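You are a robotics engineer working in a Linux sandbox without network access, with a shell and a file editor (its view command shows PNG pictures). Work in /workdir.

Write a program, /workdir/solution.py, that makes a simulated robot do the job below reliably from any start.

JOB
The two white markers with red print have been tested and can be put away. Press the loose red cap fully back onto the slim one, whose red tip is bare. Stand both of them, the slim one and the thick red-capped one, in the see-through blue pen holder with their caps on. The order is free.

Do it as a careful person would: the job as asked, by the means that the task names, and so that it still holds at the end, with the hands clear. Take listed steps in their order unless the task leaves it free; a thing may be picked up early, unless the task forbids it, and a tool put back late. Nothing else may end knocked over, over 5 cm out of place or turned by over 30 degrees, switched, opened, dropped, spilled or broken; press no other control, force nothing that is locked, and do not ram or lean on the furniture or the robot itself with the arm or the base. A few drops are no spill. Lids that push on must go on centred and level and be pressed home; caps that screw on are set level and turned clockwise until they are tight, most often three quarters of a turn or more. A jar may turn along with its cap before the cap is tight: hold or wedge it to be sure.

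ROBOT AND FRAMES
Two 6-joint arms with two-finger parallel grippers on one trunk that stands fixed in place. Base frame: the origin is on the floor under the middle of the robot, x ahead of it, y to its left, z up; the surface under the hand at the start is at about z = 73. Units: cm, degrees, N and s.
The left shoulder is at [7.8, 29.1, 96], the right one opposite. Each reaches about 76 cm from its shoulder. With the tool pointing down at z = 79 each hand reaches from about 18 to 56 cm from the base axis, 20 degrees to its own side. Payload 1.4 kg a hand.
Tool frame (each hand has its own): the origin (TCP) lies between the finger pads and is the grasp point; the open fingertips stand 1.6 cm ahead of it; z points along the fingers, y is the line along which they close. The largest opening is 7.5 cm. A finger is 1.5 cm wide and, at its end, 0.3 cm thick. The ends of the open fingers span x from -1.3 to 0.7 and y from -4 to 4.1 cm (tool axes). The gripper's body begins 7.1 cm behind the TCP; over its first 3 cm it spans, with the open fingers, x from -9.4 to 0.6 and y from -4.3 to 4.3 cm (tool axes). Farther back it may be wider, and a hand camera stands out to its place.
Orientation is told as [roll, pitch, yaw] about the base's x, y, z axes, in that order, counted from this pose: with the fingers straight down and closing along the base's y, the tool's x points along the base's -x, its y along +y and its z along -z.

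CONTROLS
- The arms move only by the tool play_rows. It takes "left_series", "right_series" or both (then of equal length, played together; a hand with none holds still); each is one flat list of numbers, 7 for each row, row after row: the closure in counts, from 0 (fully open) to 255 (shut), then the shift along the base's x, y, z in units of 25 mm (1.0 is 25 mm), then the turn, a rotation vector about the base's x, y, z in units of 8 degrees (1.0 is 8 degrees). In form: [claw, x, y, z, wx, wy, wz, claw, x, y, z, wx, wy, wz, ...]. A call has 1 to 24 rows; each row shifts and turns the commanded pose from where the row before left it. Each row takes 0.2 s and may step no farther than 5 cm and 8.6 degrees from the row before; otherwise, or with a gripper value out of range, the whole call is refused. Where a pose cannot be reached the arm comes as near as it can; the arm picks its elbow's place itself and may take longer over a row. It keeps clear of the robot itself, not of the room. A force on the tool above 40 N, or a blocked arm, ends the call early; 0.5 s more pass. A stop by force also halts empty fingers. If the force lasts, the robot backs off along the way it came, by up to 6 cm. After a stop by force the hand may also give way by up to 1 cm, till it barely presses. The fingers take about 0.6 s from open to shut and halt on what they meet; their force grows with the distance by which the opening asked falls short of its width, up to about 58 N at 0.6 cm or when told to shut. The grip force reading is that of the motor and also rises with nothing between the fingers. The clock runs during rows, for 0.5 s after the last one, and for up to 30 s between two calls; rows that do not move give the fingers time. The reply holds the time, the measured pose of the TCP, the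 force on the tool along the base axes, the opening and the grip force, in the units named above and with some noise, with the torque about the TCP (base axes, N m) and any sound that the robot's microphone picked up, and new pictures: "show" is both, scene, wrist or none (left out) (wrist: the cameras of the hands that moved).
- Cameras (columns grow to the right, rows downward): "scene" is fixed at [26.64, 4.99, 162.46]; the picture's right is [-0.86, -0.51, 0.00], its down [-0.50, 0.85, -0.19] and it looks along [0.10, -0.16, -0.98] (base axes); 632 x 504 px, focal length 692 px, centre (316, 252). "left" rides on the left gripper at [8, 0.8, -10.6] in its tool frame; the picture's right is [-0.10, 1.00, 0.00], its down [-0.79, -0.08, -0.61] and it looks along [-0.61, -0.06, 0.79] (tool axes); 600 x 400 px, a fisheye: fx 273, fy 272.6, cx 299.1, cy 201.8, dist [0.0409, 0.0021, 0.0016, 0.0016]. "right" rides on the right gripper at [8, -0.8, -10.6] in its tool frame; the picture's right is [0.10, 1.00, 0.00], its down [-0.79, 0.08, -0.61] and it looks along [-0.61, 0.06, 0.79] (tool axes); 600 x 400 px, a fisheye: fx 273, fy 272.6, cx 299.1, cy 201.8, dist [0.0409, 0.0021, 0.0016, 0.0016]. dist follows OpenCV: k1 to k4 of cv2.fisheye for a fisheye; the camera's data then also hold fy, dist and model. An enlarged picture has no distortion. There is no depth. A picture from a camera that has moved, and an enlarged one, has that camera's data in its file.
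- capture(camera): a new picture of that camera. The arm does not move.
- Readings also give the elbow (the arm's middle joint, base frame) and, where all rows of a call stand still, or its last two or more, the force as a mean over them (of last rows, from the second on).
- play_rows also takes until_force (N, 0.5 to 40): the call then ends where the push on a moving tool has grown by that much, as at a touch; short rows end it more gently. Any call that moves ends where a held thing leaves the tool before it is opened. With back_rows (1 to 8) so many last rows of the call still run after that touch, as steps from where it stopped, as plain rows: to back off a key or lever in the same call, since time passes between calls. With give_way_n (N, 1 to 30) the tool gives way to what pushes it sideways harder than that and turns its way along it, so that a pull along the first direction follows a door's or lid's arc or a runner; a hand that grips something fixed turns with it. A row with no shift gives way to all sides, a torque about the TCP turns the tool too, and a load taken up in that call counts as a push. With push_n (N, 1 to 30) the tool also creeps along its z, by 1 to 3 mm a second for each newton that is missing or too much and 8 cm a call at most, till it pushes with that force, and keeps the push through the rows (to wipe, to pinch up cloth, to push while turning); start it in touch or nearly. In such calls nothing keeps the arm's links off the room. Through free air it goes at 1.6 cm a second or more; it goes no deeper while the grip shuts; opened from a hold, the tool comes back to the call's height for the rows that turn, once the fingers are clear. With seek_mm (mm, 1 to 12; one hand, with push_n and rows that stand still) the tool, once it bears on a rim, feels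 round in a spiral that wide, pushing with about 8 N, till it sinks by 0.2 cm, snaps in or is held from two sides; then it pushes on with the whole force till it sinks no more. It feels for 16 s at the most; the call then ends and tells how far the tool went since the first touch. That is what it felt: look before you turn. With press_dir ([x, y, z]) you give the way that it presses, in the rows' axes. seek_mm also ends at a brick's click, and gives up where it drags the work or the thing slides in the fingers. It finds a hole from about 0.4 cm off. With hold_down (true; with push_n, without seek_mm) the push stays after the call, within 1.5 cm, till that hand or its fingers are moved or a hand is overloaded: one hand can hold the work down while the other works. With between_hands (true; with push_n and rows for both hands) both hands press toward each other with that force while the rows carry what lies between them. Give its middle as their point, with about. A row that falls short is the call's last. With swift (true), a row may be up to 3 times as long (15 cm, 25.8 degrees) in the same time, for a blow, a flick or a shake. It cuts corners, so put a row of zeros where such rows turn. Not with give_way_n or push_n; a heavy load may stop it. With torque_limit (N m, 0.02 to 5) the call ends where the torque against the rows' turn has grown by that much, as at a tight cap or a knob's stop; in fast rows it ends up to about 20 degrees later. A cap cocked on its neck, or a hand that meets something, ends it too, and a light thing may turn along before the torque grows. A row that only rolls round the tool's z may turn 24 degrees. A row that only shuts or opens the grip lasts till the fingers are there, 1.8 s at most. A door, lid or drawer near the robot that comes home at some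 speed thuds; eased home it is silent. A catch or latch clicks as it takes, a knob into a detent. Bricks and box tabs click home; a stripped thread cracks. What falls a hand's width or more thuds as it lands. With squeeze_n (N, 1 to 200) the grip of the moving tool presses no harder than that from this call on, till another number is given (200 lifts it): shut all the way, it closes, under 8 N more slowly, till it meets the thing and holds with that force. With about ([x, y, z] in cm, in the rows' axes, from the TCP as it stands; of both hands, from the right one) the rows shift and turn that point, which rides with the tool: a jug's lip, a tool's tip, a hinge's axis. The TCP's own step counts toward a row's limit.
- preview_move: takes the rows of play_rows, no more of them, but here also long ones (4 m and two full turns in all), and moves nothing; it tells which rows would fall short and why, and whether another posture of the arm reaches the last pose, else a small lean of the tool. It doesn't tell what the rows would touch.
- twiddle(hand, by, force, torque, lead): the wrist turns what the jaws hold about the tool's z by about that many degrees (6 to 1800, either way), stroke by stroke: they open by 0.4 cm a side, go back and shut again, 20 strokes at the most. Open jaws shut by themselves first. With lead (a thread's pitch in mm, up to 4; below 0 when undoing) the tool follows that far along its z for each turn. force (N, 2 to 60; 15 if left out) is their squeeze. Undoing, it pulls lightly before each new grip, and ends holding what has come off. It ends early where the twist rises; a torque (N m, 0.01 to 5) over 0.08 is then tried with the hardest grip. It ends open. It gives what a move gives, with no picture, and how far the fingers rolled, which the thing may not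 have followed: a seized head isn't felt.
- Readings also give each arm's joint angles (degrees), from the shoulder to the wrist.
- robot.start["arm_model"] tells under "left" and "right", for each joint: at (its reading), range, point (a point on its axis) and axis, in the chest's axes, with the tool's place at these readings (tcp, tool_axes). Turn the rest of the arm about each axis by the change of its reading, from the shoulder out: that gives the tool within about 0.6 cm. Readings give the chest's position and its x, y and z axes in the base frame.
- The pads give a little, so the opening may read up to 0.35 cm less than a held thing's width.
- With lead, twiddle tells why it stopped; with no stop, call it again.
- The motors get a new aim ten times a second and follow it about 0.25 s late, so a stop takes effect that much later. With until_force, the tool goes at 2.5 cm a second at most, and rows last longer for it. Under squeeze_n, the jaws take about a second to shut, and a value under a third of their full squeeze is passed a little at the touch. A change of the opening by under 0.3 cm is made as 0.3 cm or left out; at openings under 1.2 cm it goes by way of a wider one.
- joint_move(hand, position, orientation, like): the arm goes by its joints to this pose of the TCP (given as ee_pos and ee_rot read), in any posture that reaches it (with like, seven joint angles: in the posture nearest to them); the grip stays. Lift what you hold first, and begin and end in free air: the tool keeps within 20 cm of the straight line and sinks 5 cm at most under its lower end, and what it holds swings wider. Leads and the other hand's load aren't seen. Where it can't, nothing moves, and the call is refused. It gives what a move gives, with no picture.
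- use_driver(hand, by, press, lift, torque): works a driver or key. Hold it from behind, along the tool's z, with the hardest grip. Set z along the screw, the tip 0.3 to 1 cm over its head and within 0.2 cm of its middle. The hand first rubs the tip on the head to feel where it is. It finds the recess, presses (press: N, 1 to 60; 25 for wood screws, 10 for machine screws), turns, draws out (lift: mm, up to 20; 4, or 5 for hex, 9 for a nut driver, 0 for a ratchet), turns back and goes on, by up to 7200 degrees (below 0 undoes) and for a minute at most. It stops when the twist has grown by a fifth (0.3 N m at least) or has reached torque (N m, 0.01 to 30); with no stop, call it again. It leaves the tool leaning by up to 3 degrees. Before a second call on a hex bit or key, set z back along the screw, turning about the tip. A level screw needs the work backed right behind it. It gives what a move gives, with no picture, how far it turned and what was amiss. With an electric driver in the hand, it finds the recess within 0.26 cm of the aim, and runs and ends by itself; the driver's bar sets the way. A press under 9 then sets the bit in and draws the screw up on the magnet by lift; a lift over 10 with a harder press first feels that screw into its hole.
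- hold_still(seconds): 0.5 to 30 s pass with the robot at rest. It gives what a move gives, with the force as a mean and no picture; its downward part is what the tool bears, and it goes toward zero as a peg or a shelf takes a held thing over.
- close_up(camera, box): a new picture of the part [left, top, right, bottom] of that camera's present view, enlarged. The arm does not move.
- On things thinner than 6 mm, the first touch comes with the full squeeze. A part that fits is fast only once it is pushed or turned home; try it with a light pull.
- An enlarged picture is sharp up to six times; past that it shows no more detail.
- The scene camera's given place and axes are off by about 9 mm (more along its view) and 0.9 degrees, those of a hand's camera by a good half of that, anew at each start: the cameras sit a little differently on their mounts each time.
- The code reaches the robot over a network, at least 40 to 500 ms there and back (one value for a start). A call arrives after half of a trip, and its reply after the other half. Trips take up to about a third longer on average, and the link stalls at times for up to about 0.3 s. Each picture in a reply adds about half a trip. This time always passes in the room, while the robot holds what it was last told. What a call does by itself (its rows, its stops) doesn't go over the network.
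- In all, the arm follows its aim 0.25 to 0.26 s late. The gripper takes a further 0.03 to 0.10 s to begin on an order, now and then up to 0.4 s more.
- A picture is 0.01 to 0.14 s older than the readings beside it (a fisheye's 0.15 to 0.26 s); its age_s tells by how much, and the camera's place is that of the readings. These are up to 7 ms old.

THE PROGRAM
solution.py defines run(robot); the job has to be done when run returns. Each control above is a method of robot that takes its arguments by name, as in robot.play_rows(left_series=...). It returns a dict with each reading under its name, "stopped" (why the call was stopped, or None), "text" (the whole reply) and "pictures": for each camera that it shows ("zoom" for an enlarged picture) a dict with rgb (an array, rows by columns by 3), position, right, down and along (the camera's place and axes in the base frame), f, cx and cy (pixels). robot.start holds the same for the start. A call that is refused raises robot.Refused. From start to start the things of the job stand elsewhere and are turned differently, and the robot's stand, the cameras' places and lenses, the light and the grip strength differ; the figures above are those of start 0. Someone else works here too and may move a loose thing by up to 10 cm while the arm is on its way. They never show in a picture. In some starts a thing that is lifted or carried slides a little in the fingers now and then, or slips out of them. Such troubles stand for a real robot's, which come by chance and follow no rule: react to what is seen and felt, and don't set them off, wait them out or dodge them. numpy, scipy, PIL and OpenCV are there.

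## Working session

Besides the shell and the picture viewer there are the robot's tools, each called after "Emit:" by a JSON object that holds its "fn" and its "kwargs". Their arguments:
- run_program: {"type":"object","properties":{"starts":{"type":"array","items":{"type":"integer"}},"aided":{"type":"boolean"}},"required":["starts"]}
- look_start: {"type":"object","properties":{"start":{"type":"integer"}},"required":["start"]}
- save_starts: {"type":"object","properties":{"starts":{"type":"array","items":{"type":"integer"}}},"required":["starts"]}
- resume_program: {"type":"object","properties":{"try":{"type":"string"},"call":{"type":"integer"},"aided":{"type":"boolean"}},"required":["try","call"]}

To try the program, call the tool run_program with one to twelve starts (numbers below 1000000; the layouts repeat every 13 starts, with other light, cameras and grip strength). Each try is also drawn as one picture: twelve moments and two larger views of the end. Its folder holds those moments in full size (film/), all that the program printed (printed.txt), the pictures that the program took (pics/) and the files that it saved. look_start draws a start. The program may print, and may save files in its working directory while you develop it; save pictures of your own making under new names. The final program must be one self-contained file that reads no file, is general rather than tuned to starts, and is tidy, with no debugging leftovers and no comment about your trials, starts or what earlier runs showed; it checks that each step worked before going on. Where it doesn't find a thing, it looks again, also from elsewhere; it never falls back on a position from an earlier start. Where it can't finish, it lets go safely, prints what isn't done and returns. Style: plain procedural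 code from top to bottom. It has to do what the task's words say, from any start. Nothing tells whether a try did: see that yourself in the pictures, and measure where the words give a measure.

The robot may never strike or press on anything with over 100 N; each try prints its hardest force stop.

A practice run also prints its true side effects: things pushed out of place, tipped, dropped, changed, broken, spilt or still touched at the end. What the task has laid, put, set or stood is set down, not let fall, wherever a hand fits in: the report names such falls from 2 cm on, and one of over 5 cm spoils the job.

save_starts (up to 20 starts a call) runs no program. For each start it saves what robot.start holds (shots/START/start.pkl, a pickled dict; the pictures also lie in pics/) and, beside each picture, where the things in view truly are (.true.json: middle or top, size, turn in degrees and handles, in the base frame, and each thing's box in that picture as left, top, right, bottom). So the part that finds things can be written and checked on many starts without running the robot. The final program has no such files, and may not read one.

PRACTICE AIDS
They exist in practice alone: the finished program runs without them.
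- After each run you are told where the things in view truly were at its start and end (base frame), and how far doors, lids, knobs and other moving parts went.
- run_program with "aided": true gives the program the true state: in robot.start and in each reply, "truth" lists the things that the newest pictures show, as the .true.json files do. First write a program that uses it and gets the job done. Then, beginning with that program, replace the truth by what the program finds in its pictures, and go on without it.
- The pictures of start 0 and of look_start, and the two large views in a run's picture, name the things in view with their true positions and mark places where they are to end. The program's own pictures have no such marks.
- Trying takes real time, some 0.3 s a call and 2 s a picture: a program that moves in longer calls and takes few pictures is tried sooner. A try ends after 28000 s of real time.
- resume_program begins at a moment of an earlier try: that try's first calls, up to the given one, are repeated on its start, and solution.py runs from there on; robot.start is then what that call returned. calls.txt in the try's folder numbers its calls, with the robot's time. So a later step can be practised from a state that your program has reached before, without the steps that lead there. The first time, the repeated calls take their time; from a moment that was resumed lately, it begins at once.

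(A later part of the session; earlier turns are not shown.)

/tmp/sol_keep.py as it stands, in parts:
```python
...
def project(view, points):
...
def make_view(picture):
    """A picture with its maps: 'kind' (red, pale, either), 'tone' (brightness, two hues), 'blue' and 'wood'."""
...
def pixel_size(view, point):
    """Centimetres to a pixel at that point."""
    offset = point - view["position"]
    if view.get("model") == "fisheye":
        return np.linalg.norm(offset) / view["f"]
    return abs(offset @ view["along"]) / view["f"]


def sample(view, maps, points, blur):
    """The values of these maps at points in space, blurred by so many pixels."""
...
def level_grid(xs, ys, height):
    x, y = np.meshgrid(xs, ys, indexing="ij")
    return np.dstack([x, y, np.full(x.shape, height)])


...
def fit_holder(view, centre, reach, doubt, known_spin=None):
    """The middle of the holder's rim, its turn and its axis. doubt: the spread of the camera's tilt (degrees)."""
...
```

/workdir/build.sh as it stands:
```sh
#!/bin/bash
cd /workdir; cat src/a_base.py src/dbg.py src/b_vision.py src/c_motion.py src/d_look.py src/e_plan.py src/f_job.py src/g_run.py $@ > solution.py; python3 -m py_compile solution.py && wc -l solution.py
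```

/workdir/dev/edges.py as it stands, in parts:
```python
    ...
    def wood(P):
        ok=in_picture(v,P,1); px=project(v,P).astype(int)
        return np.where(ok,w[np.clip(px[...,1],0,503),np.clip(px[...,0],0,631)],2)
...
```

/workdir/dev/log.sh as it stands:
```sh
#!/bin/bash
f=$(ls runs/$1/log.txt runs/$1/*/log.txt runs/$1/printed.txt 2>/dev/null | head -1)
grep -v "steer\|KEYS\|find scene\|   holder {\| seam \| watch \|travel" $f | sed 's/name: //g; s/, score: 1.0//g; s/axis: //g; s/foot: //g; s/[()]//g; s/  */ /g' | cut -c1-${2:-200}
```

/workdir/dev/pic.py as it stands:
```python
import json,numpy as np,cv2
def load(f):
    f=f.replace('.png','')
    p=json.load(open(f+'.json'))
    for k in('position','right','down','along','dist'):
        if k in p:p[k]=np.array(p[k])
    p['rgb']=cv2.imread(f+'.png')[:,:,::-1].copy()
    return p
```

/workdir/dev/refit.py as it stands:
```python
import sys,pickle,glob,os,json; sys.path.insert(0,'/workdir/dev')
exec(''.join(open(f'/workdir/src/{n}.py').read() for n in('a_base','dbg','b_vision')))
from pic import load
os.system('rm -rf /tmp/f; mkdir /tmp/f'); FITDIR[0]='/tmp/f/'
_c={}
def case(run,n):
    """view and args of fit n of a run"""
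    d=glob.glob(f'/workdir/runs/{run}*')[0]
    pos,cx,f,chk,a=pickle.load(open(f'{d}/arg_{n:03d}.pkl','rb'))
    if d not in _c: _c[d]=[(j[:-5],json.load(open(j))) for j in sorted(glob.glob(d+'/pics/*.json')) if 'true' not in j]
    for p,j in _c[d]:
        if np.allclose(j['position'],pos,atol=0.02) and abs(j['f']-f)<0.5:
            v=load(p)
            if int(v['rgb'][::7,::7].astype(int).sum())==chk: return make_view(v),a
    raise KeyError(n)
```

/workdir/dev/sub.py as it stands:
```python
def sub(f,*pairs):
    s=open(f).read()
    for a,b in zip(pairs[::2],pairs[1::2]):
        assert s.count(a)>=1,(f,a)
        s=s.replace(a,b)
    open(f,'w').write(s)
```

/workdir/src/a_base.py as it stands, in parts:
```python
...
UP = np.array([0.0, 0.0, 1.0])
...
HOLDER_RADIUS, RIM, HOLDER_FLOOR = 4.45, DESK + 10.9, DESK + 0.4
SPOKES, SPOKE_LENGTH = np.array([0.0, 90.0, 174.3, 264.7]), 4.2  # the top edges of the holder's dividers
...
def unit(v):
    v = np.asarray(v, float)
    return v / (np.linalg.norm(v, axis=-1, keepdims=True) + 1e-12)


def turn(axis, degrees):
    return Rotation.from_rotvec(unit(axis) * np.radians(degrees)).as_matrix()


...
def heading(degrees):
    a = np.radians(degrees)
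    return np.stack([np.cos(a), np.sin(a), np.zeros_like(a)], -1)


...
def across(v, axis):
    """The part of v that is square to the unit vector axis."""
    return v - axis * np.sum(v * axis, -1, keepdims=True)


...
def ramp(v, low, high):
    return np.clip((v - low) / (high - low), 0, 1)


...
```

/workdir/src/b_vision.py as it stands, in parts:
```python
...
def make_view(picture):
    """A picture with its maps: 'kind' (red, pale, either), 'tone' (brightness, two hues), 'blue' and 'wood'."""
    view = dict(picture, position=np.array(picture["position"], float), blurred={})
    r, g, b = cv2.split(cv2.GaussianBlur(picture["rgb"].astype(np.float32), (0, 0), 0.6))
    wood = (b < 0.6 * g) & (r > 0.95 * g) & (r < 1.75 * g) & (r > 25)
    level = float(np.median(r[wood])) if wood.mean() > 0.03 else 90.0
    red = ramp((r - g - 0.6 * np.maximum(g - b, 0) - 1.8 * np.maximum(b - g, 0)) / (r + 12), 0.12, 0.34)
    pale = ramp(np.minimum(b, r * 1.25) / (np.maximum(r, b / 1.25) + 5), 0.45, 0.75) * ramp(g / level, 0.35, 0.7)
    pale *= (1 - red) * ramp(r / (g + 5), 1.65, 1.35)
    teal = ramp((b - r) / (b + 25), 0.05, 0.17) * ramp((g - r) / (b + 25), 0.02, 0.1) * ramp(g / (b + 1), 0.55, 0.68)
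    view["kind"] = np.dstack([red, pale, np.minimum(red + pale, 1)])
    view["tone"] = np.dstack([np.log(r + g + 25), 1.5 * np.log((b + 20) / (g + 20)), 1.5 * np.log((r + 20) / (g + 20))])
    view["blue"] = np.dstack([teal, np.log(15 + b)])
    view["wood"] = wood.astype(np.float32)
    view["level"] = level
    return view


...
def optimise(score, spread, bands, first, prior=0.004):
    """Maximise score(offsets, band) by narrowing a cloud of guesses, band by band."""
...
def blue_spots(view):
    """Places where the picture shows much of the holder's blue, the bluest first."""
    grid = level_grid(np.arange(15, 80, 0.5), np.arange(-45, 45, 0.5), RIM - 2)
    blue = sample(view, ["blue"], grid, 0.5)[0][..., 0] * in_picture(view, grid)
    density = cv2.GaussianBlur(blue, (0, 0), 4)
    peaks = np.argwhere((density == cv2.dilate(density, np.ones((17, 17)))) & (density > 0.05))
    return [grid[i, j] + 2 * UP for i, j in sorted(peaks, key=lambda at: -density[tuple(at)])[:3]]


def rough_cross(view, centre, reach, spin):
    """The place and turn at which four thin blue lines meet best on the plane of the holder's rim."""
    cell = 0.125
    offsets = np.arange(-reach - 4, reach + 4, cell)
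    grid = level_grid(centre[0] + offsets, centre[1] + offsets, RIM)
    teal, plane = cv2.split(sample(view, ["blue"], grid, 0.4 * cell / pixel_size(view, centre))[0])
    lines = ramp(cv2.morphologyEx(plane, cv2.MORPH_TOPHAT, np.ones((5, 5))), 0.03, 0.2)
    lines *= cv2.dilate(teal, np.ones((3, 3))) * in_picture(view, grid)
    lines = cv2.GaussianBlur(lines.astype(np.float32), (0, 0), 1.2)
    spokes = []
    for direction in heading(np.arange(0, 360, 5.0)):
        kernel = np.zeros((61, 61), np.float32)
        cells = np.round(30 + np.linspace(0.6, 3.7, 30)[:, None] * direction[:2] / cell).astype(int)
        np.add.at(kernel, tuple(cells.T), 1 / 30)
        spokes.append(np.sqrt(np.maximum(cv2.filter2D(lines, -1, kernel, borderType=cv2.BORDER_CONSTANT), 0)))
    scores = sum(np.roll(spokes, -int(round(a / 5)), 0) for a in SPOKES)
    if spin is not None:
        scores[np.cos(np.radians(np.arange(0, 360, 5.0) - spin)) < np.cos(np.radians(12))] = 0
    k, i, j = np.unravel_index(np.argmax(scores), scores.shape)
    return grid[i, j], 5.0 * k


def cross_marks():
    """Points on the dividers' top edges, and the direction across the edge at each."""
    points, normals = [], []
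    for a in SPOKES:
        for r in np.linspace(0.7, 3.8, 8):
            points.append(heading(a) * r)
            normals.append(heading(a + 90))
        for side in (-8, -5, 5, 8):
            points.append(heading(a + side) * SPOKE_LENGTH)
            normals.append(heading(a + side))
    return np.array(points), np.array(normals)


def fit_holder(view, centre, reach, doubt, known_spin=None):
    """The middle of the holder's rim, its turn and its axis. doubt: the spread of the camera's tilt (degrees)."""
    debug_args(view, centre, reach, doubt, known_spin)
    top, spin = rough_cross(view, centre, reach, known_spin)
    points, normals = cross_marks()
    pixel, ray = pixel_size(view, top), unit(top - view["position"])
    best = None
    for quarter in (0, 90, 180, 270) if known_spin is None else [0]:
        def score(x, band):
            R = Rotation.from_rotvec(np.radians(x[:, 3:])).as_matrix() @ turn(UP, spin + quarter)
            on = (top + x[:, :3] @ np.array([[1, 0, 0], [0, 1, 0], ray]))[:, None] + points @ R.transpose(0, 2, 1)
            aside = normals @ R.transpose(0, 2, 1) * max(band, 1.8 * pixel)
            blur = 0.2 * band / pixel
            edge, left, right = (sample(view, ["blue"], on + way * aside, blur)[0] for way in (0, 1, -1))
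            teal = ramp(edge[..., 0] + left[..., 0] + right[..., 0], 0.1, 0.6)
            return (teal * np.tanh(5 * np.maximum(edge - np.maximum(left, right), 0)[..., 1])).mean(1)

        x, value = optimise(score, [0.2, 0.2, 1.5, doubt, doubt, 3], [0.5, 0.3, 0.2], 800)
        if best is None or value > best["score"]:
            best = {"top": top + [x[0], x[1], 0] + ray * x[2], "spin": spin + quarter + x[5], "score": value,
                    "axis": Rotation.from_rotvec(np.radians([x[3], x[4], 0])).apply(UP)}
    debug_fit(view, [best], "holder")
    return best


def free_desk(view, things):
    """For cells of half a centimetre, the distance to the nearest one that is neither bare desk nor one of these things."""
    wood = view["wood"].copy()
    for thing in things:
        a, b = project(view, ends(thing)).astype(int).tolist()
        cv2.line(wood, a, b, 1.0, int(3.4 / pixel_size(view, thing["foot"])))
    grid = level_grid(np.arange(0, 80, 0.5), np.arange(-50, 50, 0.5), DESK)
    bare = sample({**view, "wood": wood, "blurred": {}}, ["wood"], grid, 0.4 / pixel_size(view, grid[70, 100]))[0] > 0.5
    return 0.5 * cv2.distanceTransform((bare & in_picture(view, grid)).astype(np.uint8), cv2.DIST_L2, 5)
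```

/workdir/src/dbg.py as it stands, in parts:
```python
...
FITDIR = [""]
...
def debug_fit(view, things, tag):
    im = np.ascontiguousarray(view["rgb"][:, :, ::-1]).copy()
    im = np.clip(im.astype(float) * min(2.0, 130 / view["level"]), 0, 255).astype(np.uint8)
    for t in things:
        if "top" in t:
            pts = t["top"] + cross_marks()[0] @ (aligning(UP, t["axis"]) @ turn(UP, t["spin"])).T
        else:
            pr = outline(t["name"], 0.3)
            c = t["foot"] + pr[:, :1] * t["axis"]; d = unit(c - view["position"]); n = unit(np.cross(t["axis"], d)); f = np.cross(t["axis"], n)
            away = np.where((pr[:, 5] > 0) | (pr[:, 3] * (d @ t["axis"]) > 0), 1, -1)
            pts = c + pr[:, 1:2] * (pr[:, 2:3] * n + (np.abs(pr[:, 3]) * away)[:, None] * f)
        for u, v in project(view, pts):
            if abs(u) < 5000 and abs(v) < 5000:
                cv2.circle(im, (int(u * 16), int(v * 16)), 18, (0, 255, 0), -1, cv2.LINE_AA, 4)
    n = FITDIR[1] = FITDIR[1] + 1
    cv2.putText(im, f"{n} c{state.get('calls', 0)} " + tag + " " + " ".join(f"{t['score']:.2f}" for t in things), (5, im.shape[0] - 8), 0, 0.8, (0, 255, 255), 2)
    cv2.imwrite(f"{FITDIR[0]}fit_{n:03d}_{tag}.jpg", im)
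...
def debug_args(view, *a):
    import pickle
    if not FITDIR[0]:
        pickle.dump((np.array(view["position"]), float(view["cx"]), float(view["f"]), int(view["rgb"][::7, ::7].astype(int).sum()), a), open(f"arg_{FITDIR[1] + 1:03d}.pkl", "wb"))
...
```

View /tmp/m.jpg

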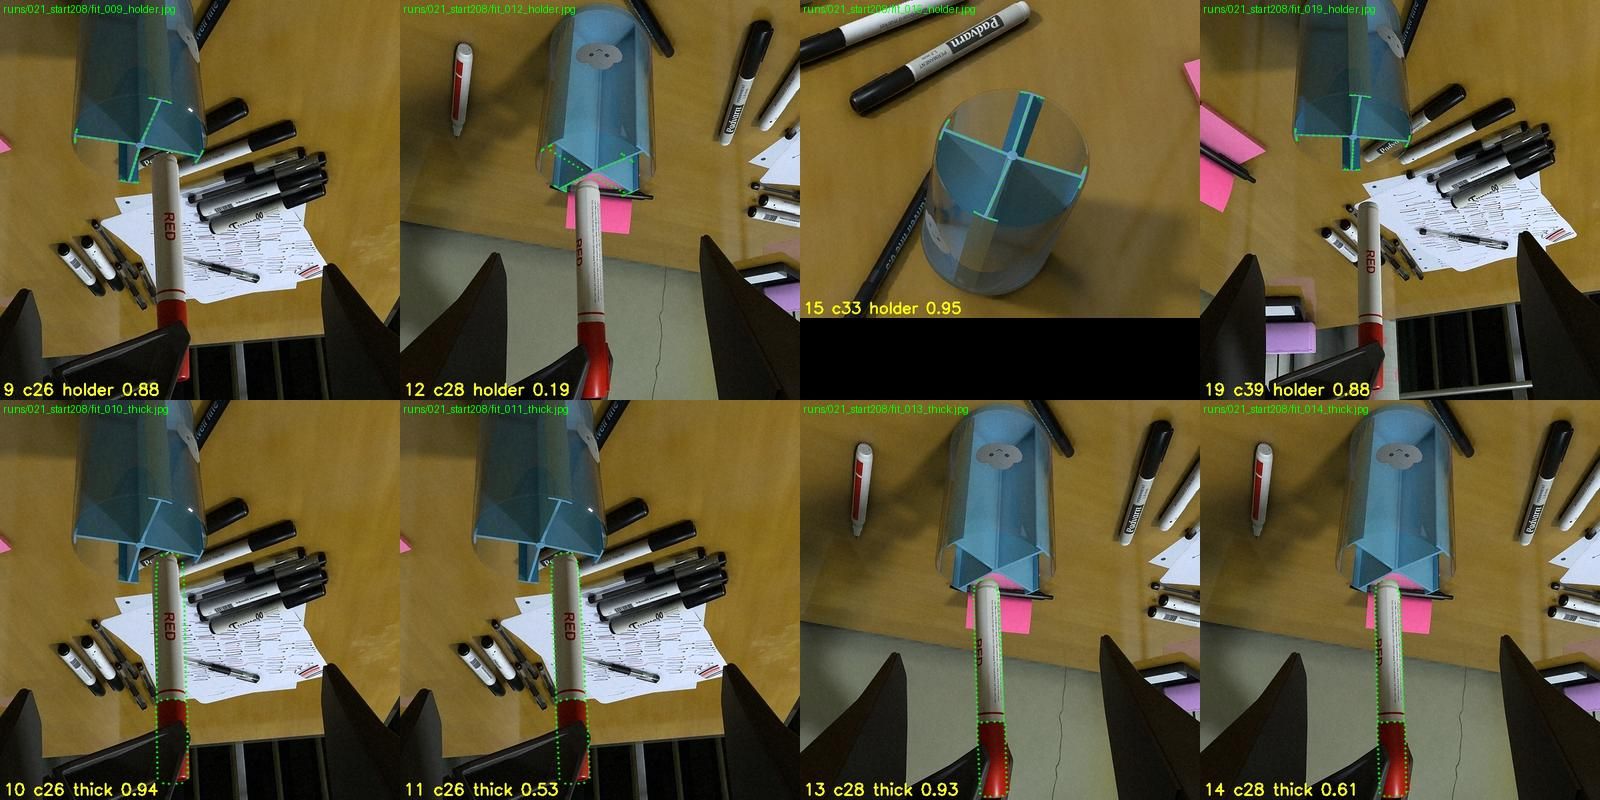

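```bash
cd /workdir && cat > dev/t24.py <<'EOF'
exec(open('/workdir/dev/refit.py').read())
import glob
out=[]
for d in sorted(glob.glob('/workdir/runs/021_*')+glob.glob('/workdir/runs/018_*')+glob.glob('/workdir/runs/016_*')):
    run=os.path.basename(d)
    for f in sorted(glob.glob(d+'/arg_*.pkl')):
        a=pickle.load(open(f,'rb'))[4]; n=int(f[-7:-4])
        if not isinstance(a[0],dict):
            v,a=case(run,n)
            v={k:v[k] for k in v if k in('rgb','position','right','down','along','f','cx','cy','fy','model','dist')}
            out.append((run,n,v,a))
pickle.dump(out,open('/tmp/holders.pkl','wb'))
print(len(out),sum(a[3] is not None for _,_,_,a in out))
EOF
python3 dev/t24.py; cat > dev/t25.py <<'EOF'
exec(open('/workdir/dev/refit.py').read())
H=pickle.load(open('/tmp/holders.pkl','rb'))
res={}
for run,n,v,a in H:
    if a[3] is None: continue
    h=fit_holder(make_view(v),*a); res[run,n]=h
    if h['score']<0.7: print(run,n,round(h['score'],2),h['top']-a[0],round(h['spin']-a[3]),'slope',round(np.degrees(np.arcsin(unit(v['position']-a[0])[2]))))
pickle.dump(res,open('/tmp/holders_old.pkl','wb'))
EOF
time python3 dev/t25.py
```

```text
173 95
018_start104 12 0.6 [-0.4  -1.69  1.95] -2 slope 31
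018_start104 15 0.62 [-0.39 -1.62  1.99] -1 slope 31
021_start200 12 0.48 [-1.74 -0.02  0.09] -2 slope 30
021_start200 15 0.52 [-1.77  0.05  0.15] -3 slope 30
021_start200 70 0.66 [ 0.01 -0.41 -0.3 ] 1 slope 30
021_start200 73 0.61 [0.1  0.22 0.12] 1 slope 31
021_start200 76 0.61 [0.15 0.16 0.06] 1 slope 31
021_start200 79 0.61 [0.1  0.22 0.11] 1 slope 31
021_start200 82 0.57 [-0.05 -0.31 -0.21] 1 slope 30
021_start200 85 0.53 [ 0.15 -0.46 -0.24] 0 slope 30
021_start202 77 0.64 [-0.7   0.47 -0.12] 2 slope 37
021_start202 80 0.6 [-0.76  0.55 -0.11] 2 slope 37
021_start203 105 0.63 [-0.82 -0.33  0.96] 2 slope 31
021_start203 108 0.67 [-0.82 -0.23  1.01] 2 slope 31
021_start205 13 0.55 [-0.86  0.34  0.4 ] 3 slope 30
021_start205 16 0.45 [-0.84  0.3   0.51] 3 slope 30
021_start205 71 0.57 [-0.98  0.2   0.52] 4 slope 39
021_start205 74 0.5 [-0.99  0.18  0.61] 4 slope 39
021_start206 65 0.68 [ 0.11  1.12 -0.09] 4 slope 39
021_start206 68 0.68 [ 0.1   1.1  -0.07] 4 slope 39
021_start208 12 0.19 [-0.03 -3.3   1.1 ] 4 slope 31
021_start208 22 0.34 [-0.04 -0.98  1.52] -2 slope 30
021_start208 25 0.02 [-0.45  7.9   0.37] 8 slope 30
021_start208 35 0.41 [-0.01 -1.23  1.76] -2 slope 31
021_start208 38 0.1 [ 0.03 -5.98 -0.34] 6 slope 31
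021_start208 48 0.18 [ 0.36 -4.    0.46] -1 slope 31
021_start208 99 0.02 [-0.81  4.58 -0.92] -2 slope 31
021_start208 108 0.45 [ 0.06 -1.59  1.7 ] -2 slope 38
021_start208 111 0.46 [ 0.06 -1.59  1.69] -2 slope 38
021_start210 72 0.63 [-0.11 -1.15 -1.  ] 4 slope 38
021_start210 75 0.62 [-0.13 -1.12 -0.98] 4 slope 38
021_start211 81 0.23 [ 0.8  -2.15 -1.39] -4 slope 38
021_start211 89 0.69 [ 2.1  -1.65  0.62] -3 slope 39
real	0m13.011s
user	0m12.231s
sys	0m0.980s
```

```bash
cd /workdir && cat > dev/t26.py <<'EOF'
exec(open('/workdir/dev/refit.py').read())
H=pickle.load(open('/tmp/holders.pkl','rb'))
sel=[('021_start208',12),('021_start208',25),('021_start208',99),('021_start211',81),('021_start205',16),('021_start200',12),('021_start208',9),('021_start202',80)]
ims=[]
for run,n,v,a in H:
    if (run,n) in sel:
        u,w=project(make_view(v),a[0]).astype(int); r=int(7/pixel_size(make_view(v),a[0]))
        im=cv2.getRectSubPix(v['rgb'],(2*r,int(1.5*r)),(float(u),float(w)))
        ims.append(cv2.resize(im,(480,360))[:,:,::-1]); print(run,n,v['rgb'].shape,pixel_size(make_view(v),a[0]))
cv2.imwrite('/tmp/m.jpg',np.vstack([np.hstack(ims[:4]),np.hstack(ims[4:])]),[1,95])
EOF
python3 dev/t26.py
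```

```text
021_start200 12 (600, 600, 3) 0.04981120664897743
021_start202 80 (600, 600, 3) 0.04431655837868058
021_start205 16 (600, 600, 3) 0.044664383513542606
021_start208 9 (600, 600, 3) 0.044646296162076854
021_start208 12 (600, 600, 3) 0.04823275337812244
021_start208 25 (600, 600, 3) 0.049208622284021175
021_start208 99 (600, 600, 3) 0.05014500786401782
021_start211 81 (600, 600, 3) 0.053517150086833915
```

View /tmp/m.jpg

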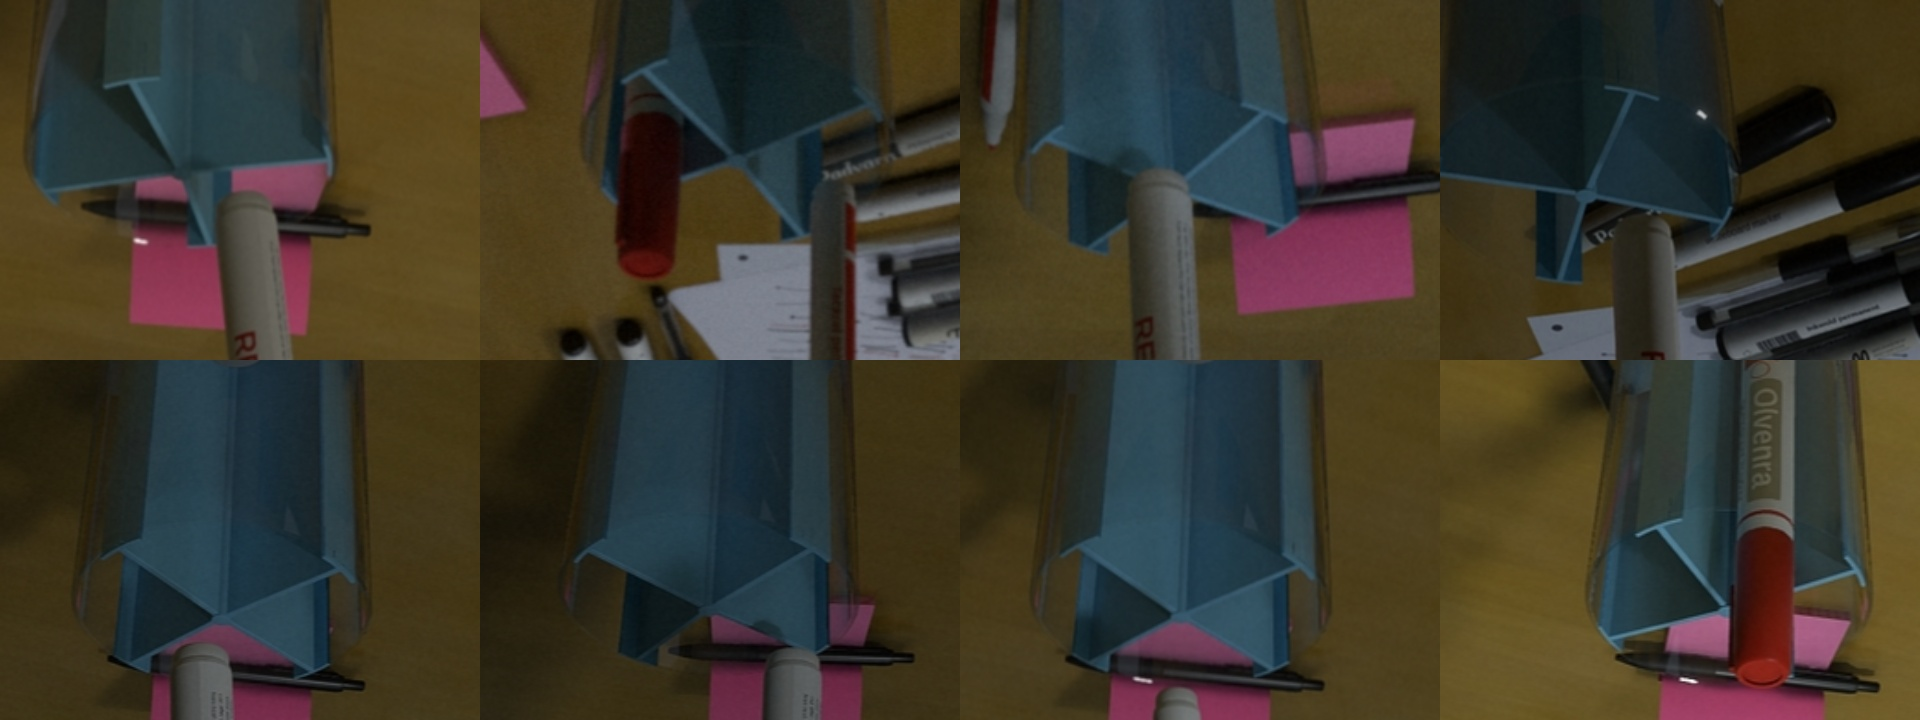

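```bash
cd /workdir && cat > /tmp/e.py <<'EOF'
exec(open('dev/sub.py').read())
sub('src/b_vision.py', '''np.dstack([teal, np.log(15 + b)])''', '''np.dstack([teal, np.log(15 + np.minimum(b, np.minimum(1.4 * g, 0.6 * b + 3 * np.maximum(b - r, 0))))])''',
'''np.ones((5, 5))), 0.03, 0.2)''', '''np.ones((5, 5))), 0.025, 0.11)''',
'''np.tanh(5 * np.maximum(edge''', '''np.tanh(10 * np.maximum(edge''')
EOF
python3 /tmp/e.py; cat > dev/t25.py <<'EOF'
exec(open('/workdir/dev/refit.py').read())
H=pickle.load(open('/tmp/holders.pkl','rb')); old=pickle.load(open('/tmp/holders_old.pkl','rb'))
sc=[];seen=set()
for run,n,v,a in H:
    v=make_view(v)
    if a[3] is None:
        if run in seen: continue
        seen.add(run)
        h=fit_holder(v,*a); print('scene',run[4:],round(h['score'],2),h['top'],round(h['spin']%360)); continue
    h=fit_holder(v,*a); o=old[run,n]; sc.append(h['score'])
    d=across(h['top']-o['top'],unit(h['top']-v['position']))
    if h['score']<0.65 or np.linalg.norm(d)>0.1: print(run,n,FITDIR[1],round(o['score'],2),'->',round(h['score'],2),d,h['top']-a[0],round(h['spin']-a[3]))
print(np.percentile(sc,[0,5,25,50]))
EOF
python3 dev/t25.py
```

```text
scene start101 0.88 [ 54.99 -10.11  85.1 ] 332
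scene start104 0.97 [56.25 -5.81 84.44] 246
scene start105 0.79 [60.5  -2.1  85.58] 111
scene start106 0.98 [48.33 -3.95 82.81] 86
scene start200 1.0 [61.23 -8.03 83.94] 126
021_start200 85 29 0.53 -> 0.6 [ 0.01 -0.02  0.03] [ 0.13 -0.48 -0.19] -1
scene start202 0.69 [55.82 -0.56 84.43] 123
scene start203 1.0 [53.88 -9.51 83.64] 16
scene start204 0.87 [56.34 -4.54 83.33] 49
scene start205 0.69 [54.41 -8.72 84.25] 331
021_start205 16 54 0.45 -> 0.63 [-0.    0.01 -0.02] [-0.8   0.03  0.33] 4
scene start206 1.0 [ 48.89 -12.06  84.64] 48
scene start207 1.0 [ 60.56 -10.97  84.59] 11
scene start208 1.0 [55.83 -6.62 83.75] 247
021_start208 12 74 0.19 -> 0.48 [ 0.61  0.34 -0.23] [ 0.62 -3.08  0.8 ] -7
021_start208 22 76 0.34 -> 0.08 [-2.   -0.61  0.98] [-1.48 -8.3  -0.51] -3
021_start208 25 77 0.02 -> 0.51 [-0.77 -2.39  4.51] [-0.1  -1.09  1.59] -3
021_start208 35 79 0.41 -> 0.58 [ 0.01  0.   -0.  ] [-0.01 -1.2   1.77] -2
021_start208 38 80 0.1 -> 0.51 [ 0.68  0.24 -0.24] [-0.04 -1.17  1.75] -2
021_start208 48 82 0.18 -> 0.6 [ 0.18  0.04 -0.01] [ 0.08 -1.35  1.81] -2
021_start208 99 84 0.02 -> 0.5 [-0.44 -2.58  4.45] [ 0.56 -3.04  0.78] -8
021_start208 108 86 0.45 -> 0.65 [ 0.01 -0.    0.01] [ 0.07 -1.58  1.71] -2
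021_start208 111 87 0.46 -> 0.52 [ 0.06  0.03 -0.02] [ 0.45 -2.48  1.  ] -4
scene start209 1.0 [58.42 -0.45 84.09] 111
scene start210 0.96 [48.51 -1.89 82.81] 85
scene start211 0.99 [49.16 -4.91 83.81] 53
021_start211 81 107 0.23 -> 0.68 [ 1.8  -0.34  1.51] [ 2.22 -1.64  0.76] -2
[0.08 0.52 0.77 0.88]
```

```bash
cd /workdir && cat > dev/t26.py <<'EOF'
exec(open('/workdir/dev/refit.py').read())
H=pickle.load(open('/tmp/holders.pkl','rb'))
sel=[('021_start208',12),('021_start208',22),('021_start208',111),('021_start205',16)]
ims=[];ims2=[];ims3=[]
for run,n,v,a in H:
    if (run,n) in sel:
        v=make_view(v); px=pixel_size(v,a[0])
        u,w=project(v,a[0]).astype(int); r=int(8/px)
        def crop(m): return cv2.resize(cv2.getRectSubPix(m,(2*r,int(1.3*r)),(float(u),float(w))),(480,312))
        teal,plane=cv2.split(v['blue'])
        k=int(0.42/px)|1
        th=cv2.morphologyEx(plane,cv2.MORPH_TOPHAT,cv2.getStructuringElement(cv2.MORPH_ELLIPSE,(k,k)))
        ims2.append(crop((ramp(th,0.02,0.1)*teal*255).astype(np.uint8)))
        ims3.append(crop((ramp(plane,3,5.2)*255).astype(np.uint8)))
        centre=a[0];reach=5;cell=0.125
        offsets = np.arange(-reach - 4, reach + 4, cell)
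        grid = level_grid(centre[0] + offsets, centre[1] + offsets, RIM)
        teal, plane = cv2.split(sample(v, ["blue"], grid, 0.4 * cell / px)[0])
        lines = ramp(cv2.morphologyEx(plane, cv2.MORPH_TOPHAT, np.ones((5, 5))), 0.025, 0.11)*cv2.dilate(teal, np.ones((3, 3)))
        ims.append(cv2.resize((lines*255).astype(np.uint8),(480,480)))
cv2.imwrite('/tmp/m.jpg',np.vstack([np.hstack(ims3),np.hstack(ims2),np.hstack(ims)]),[1,90])
EOF
python3 dev/t26.py
```

```text
(no output)
```

View /tmp/m.jpg

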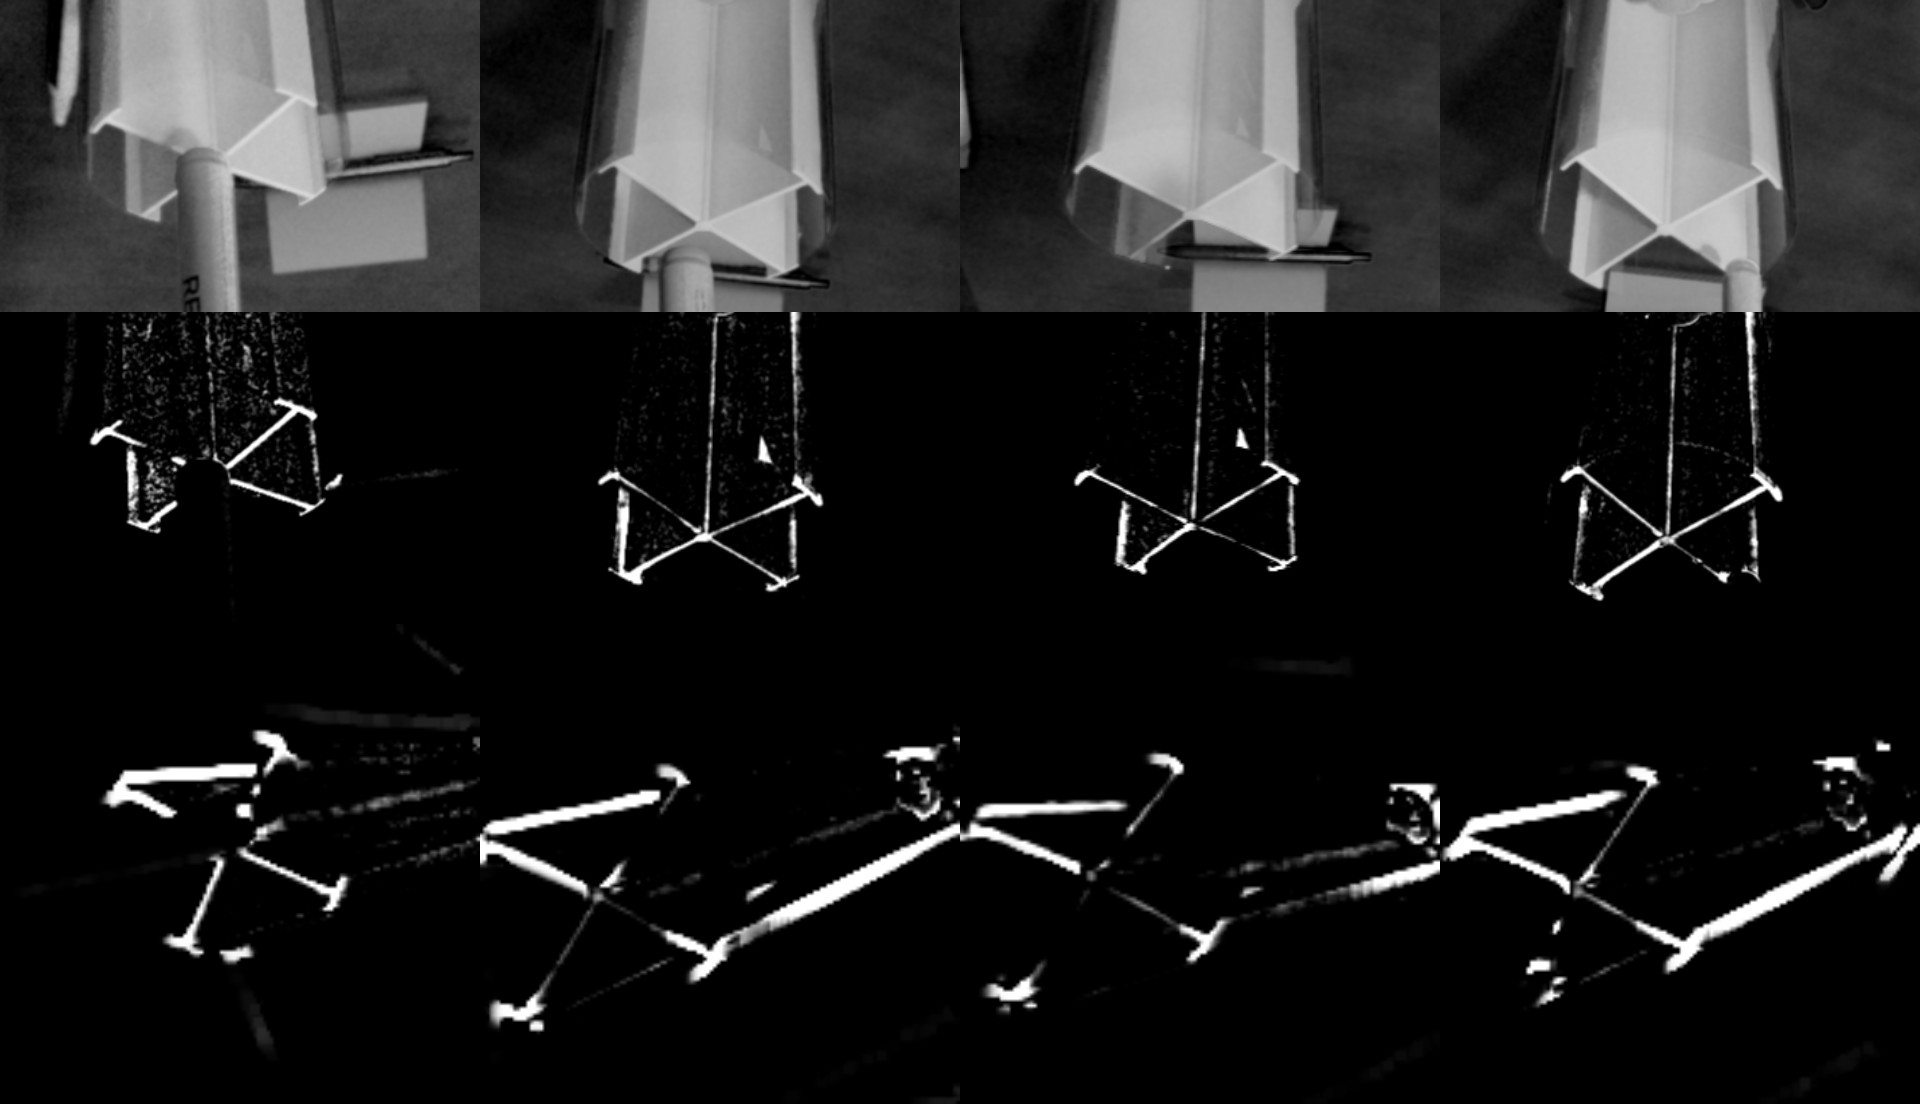

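```bash
cd /workdir && cat > /tmp/e.py <<'EOF'
s=open('src/b_vision.py').read()
a=s.index('def rough_cross'); b=s.index('def free_desk')
new='''def cross_marks():
    """Points on the dividers' top edges, from the middle of the holder's rim."""
    spokes = [heading(a) * r for a in SPOKES for r in np.linspace(0.7, 3.8, 8)]
    return np.array(spokes + [heading(a + side) * SPOKE_LENGTH for a in SPOKES for side in (-8, -5, 5, 8)])


def fit_holder(view, centre, reach, doubt, known_spin=None):
    """The middle of the holder's rim, its turn and its axis, from the thin blue lines of the dividers' top edges.

    doubt: the spread of the camera's tilt (degrees)."""
    debug_args(view, centre, reach, doubt, known_spin)
    pixel, marks = pixel_size(view, centre), cross_marks()
    disc = cv2.getStructuringElement(cv2.MORPH_ELLIPSE, (max(5, int(0.45 / pixel) | 1),) * 2)
    lines = ramp(cv2.morphologyEx(view["sheen"], cv2.MORPH_TOPHAT, disc), 0.02, 0.1) * cv2.dilate(view["blue"], disc)
    view = dict(view, lines=np.pad(lines[1:-1, 1:-1], 1), blurred={})

    def match(points, band):
        return np.tanh(2.5 * np.sqrt(band / 0.05) * sample(view, ["lines"], points, band / pixel)[0]).mean(1)

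    offsets = np.arange(-reach, reach, 0.25)
    grid = level_grid(centre[0] + offsets, centre[1] + offsets, RIM).reshape(-1, 3)
    spins = np.arange(0, 90, 4.0) if known_spin is None else known_spin + np.arange(-12, 13, 4.0)
    scores = np.array([match(grid[:, None] + marks[:32] @ turn(UP, spin).T, 0.1) for spin in spins])
    spin, top = (choices[i] for choices, i in zip((spins, grid), np.unravel_index(np.argmax(scores), scores.shape)))
    shifts, best = np.array([[1, 0, 0], [0, 1, 0], unit(top - view["position"])]), None
    for quarter in (0, 90, 180, 270) if known_spin is None else [0]:
        def score(x, band):
            R = Rotation.from_rotvec(np.radians(x[:, 3:])).as_matrix() @ turn(UP, spin + quarter)
            points = (top + x[:, :3] @ shifts)[:, None] + marks @ R.transpose(0, 2, 1)
            return (match(points, band) + sample(view, ["lines"], points, 1.5 * band / pixel)[0].mean(1)) / 1.7

        x, value = optimise(score, [0.2, 0.2, 2, doubt, doubt, 3], [0.2, 0.1, 0.05], 800)
        if best is None or value > best["score"]:
            best = {"top": top + x[:3] @ shifts, "spin": spin + quarter + x[5], "score": value,
                    "axis": Rotation.from_rotvec(np.radians([x[3], x[4], 0])).apply(UP)}
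    debug_fit(view, [best], "holder")
    return best


'''
open('src/b_vision.py','w').write(s[:a]+new+s[b:])
exec(open('dev/sub.py').read())
sub('src/b_vision.py', '''    view["blue"] = np.dstack([teal, np.log(15 + np.minimum(b, np.minimum(1.4 * g, 0.6 * b + 3 * np.maximum(b - r, 0))))])
''', '''    view["blue"] = teal
    view["sheen"] = np.log(15 + np.minimum(np.minimum(b, 1.4 * g), 0.6 * b + 3 * np.maximum(b - r, 0)))
''', '''sample(view, ["blue"], grid, 0.5)[0][..., 0] *''', '''sample(view, ["blue"], grid, 0.5)[0] *''',
'''    """A picture with its maps: 'kind' (red, pale, either), 'tone' (brightness, two hues), 'blue' and 'wood'."""''',
'''    """A picture with its maps: kind (red, pale, either), tone (brightness, two hues), blue, its sheen, and wood."""''')
sub('src/dbg.py','cross_marks()[0]','cross_marks()')
sub('dev/t25.py',"h=fit_holder(v,*a); o=old","h=fit_holder(v,a[0],7,*a[2:]); o=old")
EOF
python3 /tmp/e.py; time python3 dev/t25.py
```

```text
scene start101 1.03 [ 54.98 -10.09  85.17] 332
scene start104 1.08 [56.23 -5.8  84.29] 246
scene start105 0.96 [60.49 -2.1  85.5 ] 111
scene start106 1.1 [48.32 -3.96 82.79] 85
scene start200 1.08 [61.34 -8.09 83.7 ] 127
scene start202 0.91 [55.79 -0.58 84.16] 123
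scene start203 1.09 [53.99 -9.57 83.39] 16
scene start204 0.99 [56.35 -4.58 83.43] 49
scene start205 0.88 [54.41 -8.75 84.24] 331
scene start206 1.11 [ 48.87 -12.01  84.84] 48
scene start207 1.11 [ 60.29 -10.76  85.23] 12
scene start208 1.09 [55.98 -6.7  83.43] 247
021_start208 12 74 0.19 -> 0.84 [ 0.56  0.32 -0.23] [-0.11 -1.18  1.83] -2
021_start208 25 77 0.02 -> 0.79 [-0.79 -2.39  4.51] [-0.17 -0.79  1.74] -2
021_start208 38 80 0.1 -> 0.74 [ 0.67  0.23 -0.24] [-0.06 -1.09  1.8 ] -2
021_start208 48 82 0.18 -> 0.86 [ 0.15  0.03 -0.01] [ 0.01 -1.1   1.95] -2
021_start208 99 84 0.02 -> 0.87 [-0.49 -2.59  4.44] [-0.21 -1.07  1.85] -2
scene start209 1.11 [58.18 -0.48 84.57] 112
scene start210 1.08 [48.56 -1.9  82.64] 85
scene start211 1.1 [49.25 -4.96 83.55] 53
021_start211 81 107 0.23 -> 0.76 [ 1.81 -0.33  1.51] [ 2.18 -1.52  0.83] -2
[0.74 0.79 0.94 1.  ]
real	0m8.963s
user	0m8.317s
sys	0m1.024s
```

```bash
cd /workdir && sed -i 's|\[0\].mean(1)) / 1.7|[0].mean(1)) / 1.9|' src/b_vision.py && cat > dev/t27.py <<'EOF'
exec(open('/workdir/dev/refit.py').read())
H=pickle.load(open('/tmp/holders.pkl','rb'))
A=[];B=[];C=[]
for run,n,v,a in H:
    if a[3] is None: continue
    v=make_view(v)
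    A.append(fit_holder(v,a[0],7,a[2],a[3]+45)['score'])
    B.append(fit_holder(v,a[0]-12*unit(across(a[0]-v['position'],UP)),4,a[2],a[3])['score'])
    C.append(fit_holder(v,a[0],7,a[2],None))
    C[-1]=(C[-1]['spin']-a[3]+180)%360-180
print(np.percentile(A,[50,90,100]),np.percentile(B,[50,90,100]),np.round(C))
EOF
python3 dev/t27.py; dev/log.sh 021_start209 200 | sed -n '1,16p;$p'; dev/log.sh 021_start209 200 | tail -22
```

```text
[0.46 0.59 0.72] [0.39 0.53 0.63] [   3.    3.    3.   -2.   -2.   -2.   -4.   -5.   -4.    1.    0.    1.    1.    1.    1.   -2.   -2.   -3.   89.    1.    1.    1.    0.   -0.    3.    2.    2.    3.    2.    2.    3.    3.    3.
    2.    2.    2.    1.    0.   75.    1.    2.    2.    4.    3.    3.    5.    4.    4.   -2.   -3.   -2.    4.    5.    5.    2.    1.    1.  -91.    1.    1.   -2.   -2.   -3.   -1.   -2.   -3.
   -2.   -2.   -3.   -2.   -2.   -2.   -3.   -2.   -8.   -5.   -4.   86.   -4.   -5.   -5.    1.    1.    1.    3.    4.    5.   -1.   -2.   -2.   -2. -123.   -3.   -2.   -2.]
[4|7] SURVEY [58.53 -0.46 83.9 ] [thick mid [49.3 11.27 73.85] axis [ 0. -1. 0.] score 0.74, bare mid [49.57 -5.46 73.65] axis [-0. -1. 0.] score 0.86, cap mid [39.4 3.08 75.15] axis [0. 0. 1.] score 
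[4|7] TRUTH thick [49.8, 10.4, 73.8] y179 t90; slim [50.0, -6.6, 73.6] y180 t90; cap [39.9, 2.0, 75.1] y180 t0
[4|7] take thick 3.49, left, {thick, [11.78, 0. , 2.7 ], [-0.99, 0. , -0.14]}, [0.99, 0. , 0.16]
[13|9] pick thick mid [49.45 9.11 73.82] axis [-0.01 -1. -0.01] score 0.92 at [49.33 5.98 82.51]
[16|11] pick thick mid [49.27 9.09 73.86] axis [-0. -1. -0.01] score 0.90 at [49.22 3.97 77.9 ]
[28|19] touch 0.35
[30|20] gap 1.7
[32|21] STOP stopped in row 5 left hand: the held thing left the tool; the commanded pose is now the measured one
[32|21] TEXT [stopped in row 5 left hand: the held thing left the tool; the commanded pose is now the measured one]
[32|21] DROPPED left
[32|21] FAILED store_marker thick,
[36|27] SURVEY [58.53 -0.46 83.9 ] [thick mid [48.33 11.86 73.85] axis [-0.02 -1. 0. ] score 0.74, bare mid [49.57 -5.46 73.65] axis [-0. -1. 0.] score 0.86, cap mid [39.4 3.08 75.15] axis [0. 0. 1.] 
[36|27] TRUTH thick [48.9, 11.0, 73.8] y179 t90; slim [50.0, -6.6, 73.6] y180 t90; cap [39.9, 2.0, 75.1] y180 t0
[36|27] take thick 2.58, left, {thick, [11.43, 0. , 4.36], [-0.96, 0. , -0.28]}, [ 0.99, -0.02, 0.16]
[46|29] pick thick mid [48.43 9.79 73.61] axis [-0.02 -1. -0. ] score 0.90 at [48.14 6.36 82.28]
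[49|31] pick thick mid [48.23 9.73 73.64] axis [-0.02 -1. -0. ] score 0.89 at [48.32 4.92 77.69]
[361|233] TRUTH thick [58.2, -4.1, 80.0] y-131 t0; slim [60.3, 0.3, 79.9] y103 t0
[281|176] take slim 1.16, left, {slim, [10.85, 0. , 5.96], [-0.91, 0. , -0.41]}, [1. , 0.08, 0. ]
[288|178] pick slim mid [28.54 14.27 73.43] axis [ 0.07 -1. 0.02] score 0.98 at [28.78 10.66 81.89]
[291|180] pick slim mid [28.42 14.24 73.6 ] axis [ 0.07 -1. 0.03] score 0.95 at [29.48 8.6 77.78]
[303|189] touch 0.06
[305|190] gap 1.26
[307|192] grip left {slim, [10.85, 0. , 5.96], [-0.91, 0. , -0.41]} -> {slim, [10.93, -0.38, 5.97], [-0.91, -0. , -0.4 ], score: 0.85} gap 1.26
[307|192] insertion left 0.93, [1.07, 2.21, 0. ], [0.87, 0.5 , 0. ]
[307|192] lookouts [3.65, [55.35, -9.42, 94.44], [ 44.51, -3. , 100.59]]
[313|194] grip left {slim, [10.93, -0.38, 5.97], [-0.91, -0. , -0.4 ], score: 0.85} -> {slim, [11.08, -0.43, 5.95], [-0.92, -0. , -0.39], score: 0.57} gap 1.26
[317|196] TRUTH thick [58.2, -4.1, 80.0] y-131 t0; slim [60.0, 2.5, 96.0] y104 t0; holder [58.8, -1.6, 78.4] y71 t0
[320|198] TRUTH thick [58.2, -4.1, 80.0] y-131 t0; slim [60.0, 2.5, 95.9] y104 t0; holder [58.8, -1.6, 78.4] y71 t0
[320|198] offset [0.17 1.91 5.55] resid [-0. -0.03 -0. 0.03] tilts [-0.11 0.47] lean [-0.24 -0.44 0. ]
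[326|202] TRUTH thick [58.2, -4.1, 80.0] y-131 t0; slim [59.6, 0.8, 91.2] y103 t1; holder [58.8, -1.6, 78.4] y71 t0
[326|202] enter miss [0.17 1.91 5.55] surprise [-0.03 0.35 0.03]
[336|209] rim -1.75
[336|209] TRUTH thick [58.2, -4.1, 80.0] y-131 t0; slim [59.6, 0.8, 91.2] y103 t1; holder [58.8, -1.6, 78.4] y71 t0
[347|217] floor -0.03
[347|217] TRUTH thick [58.2, -4.1, 80.0] y-131 t0; slim [59.6, 0.8, 91.2] y103 t1; holder [58.8, -1.6, 78.4] y71 t0
[353|221] in holder right slim mid [59.81 -0.92 79.62] axis [-0. -0.03 1. ] score 0.92
[361|233] SURVEY [58.54 -0.48 83.9 ] [slim mid [70.9 41.39 73.65] axis [-0.99 -0.15 0. ] score 0.47]
[361|233] TRUTH thick [58.2, -4.1, 80.0] y-131 t0; slim [60.3, 0.3, 79.9] y103 t0
[361|233] TRUTH thick [58.2, -4.1, 80.0] y-131 t0; slim [60.3, 0.3, 79.9] y103 t0
```

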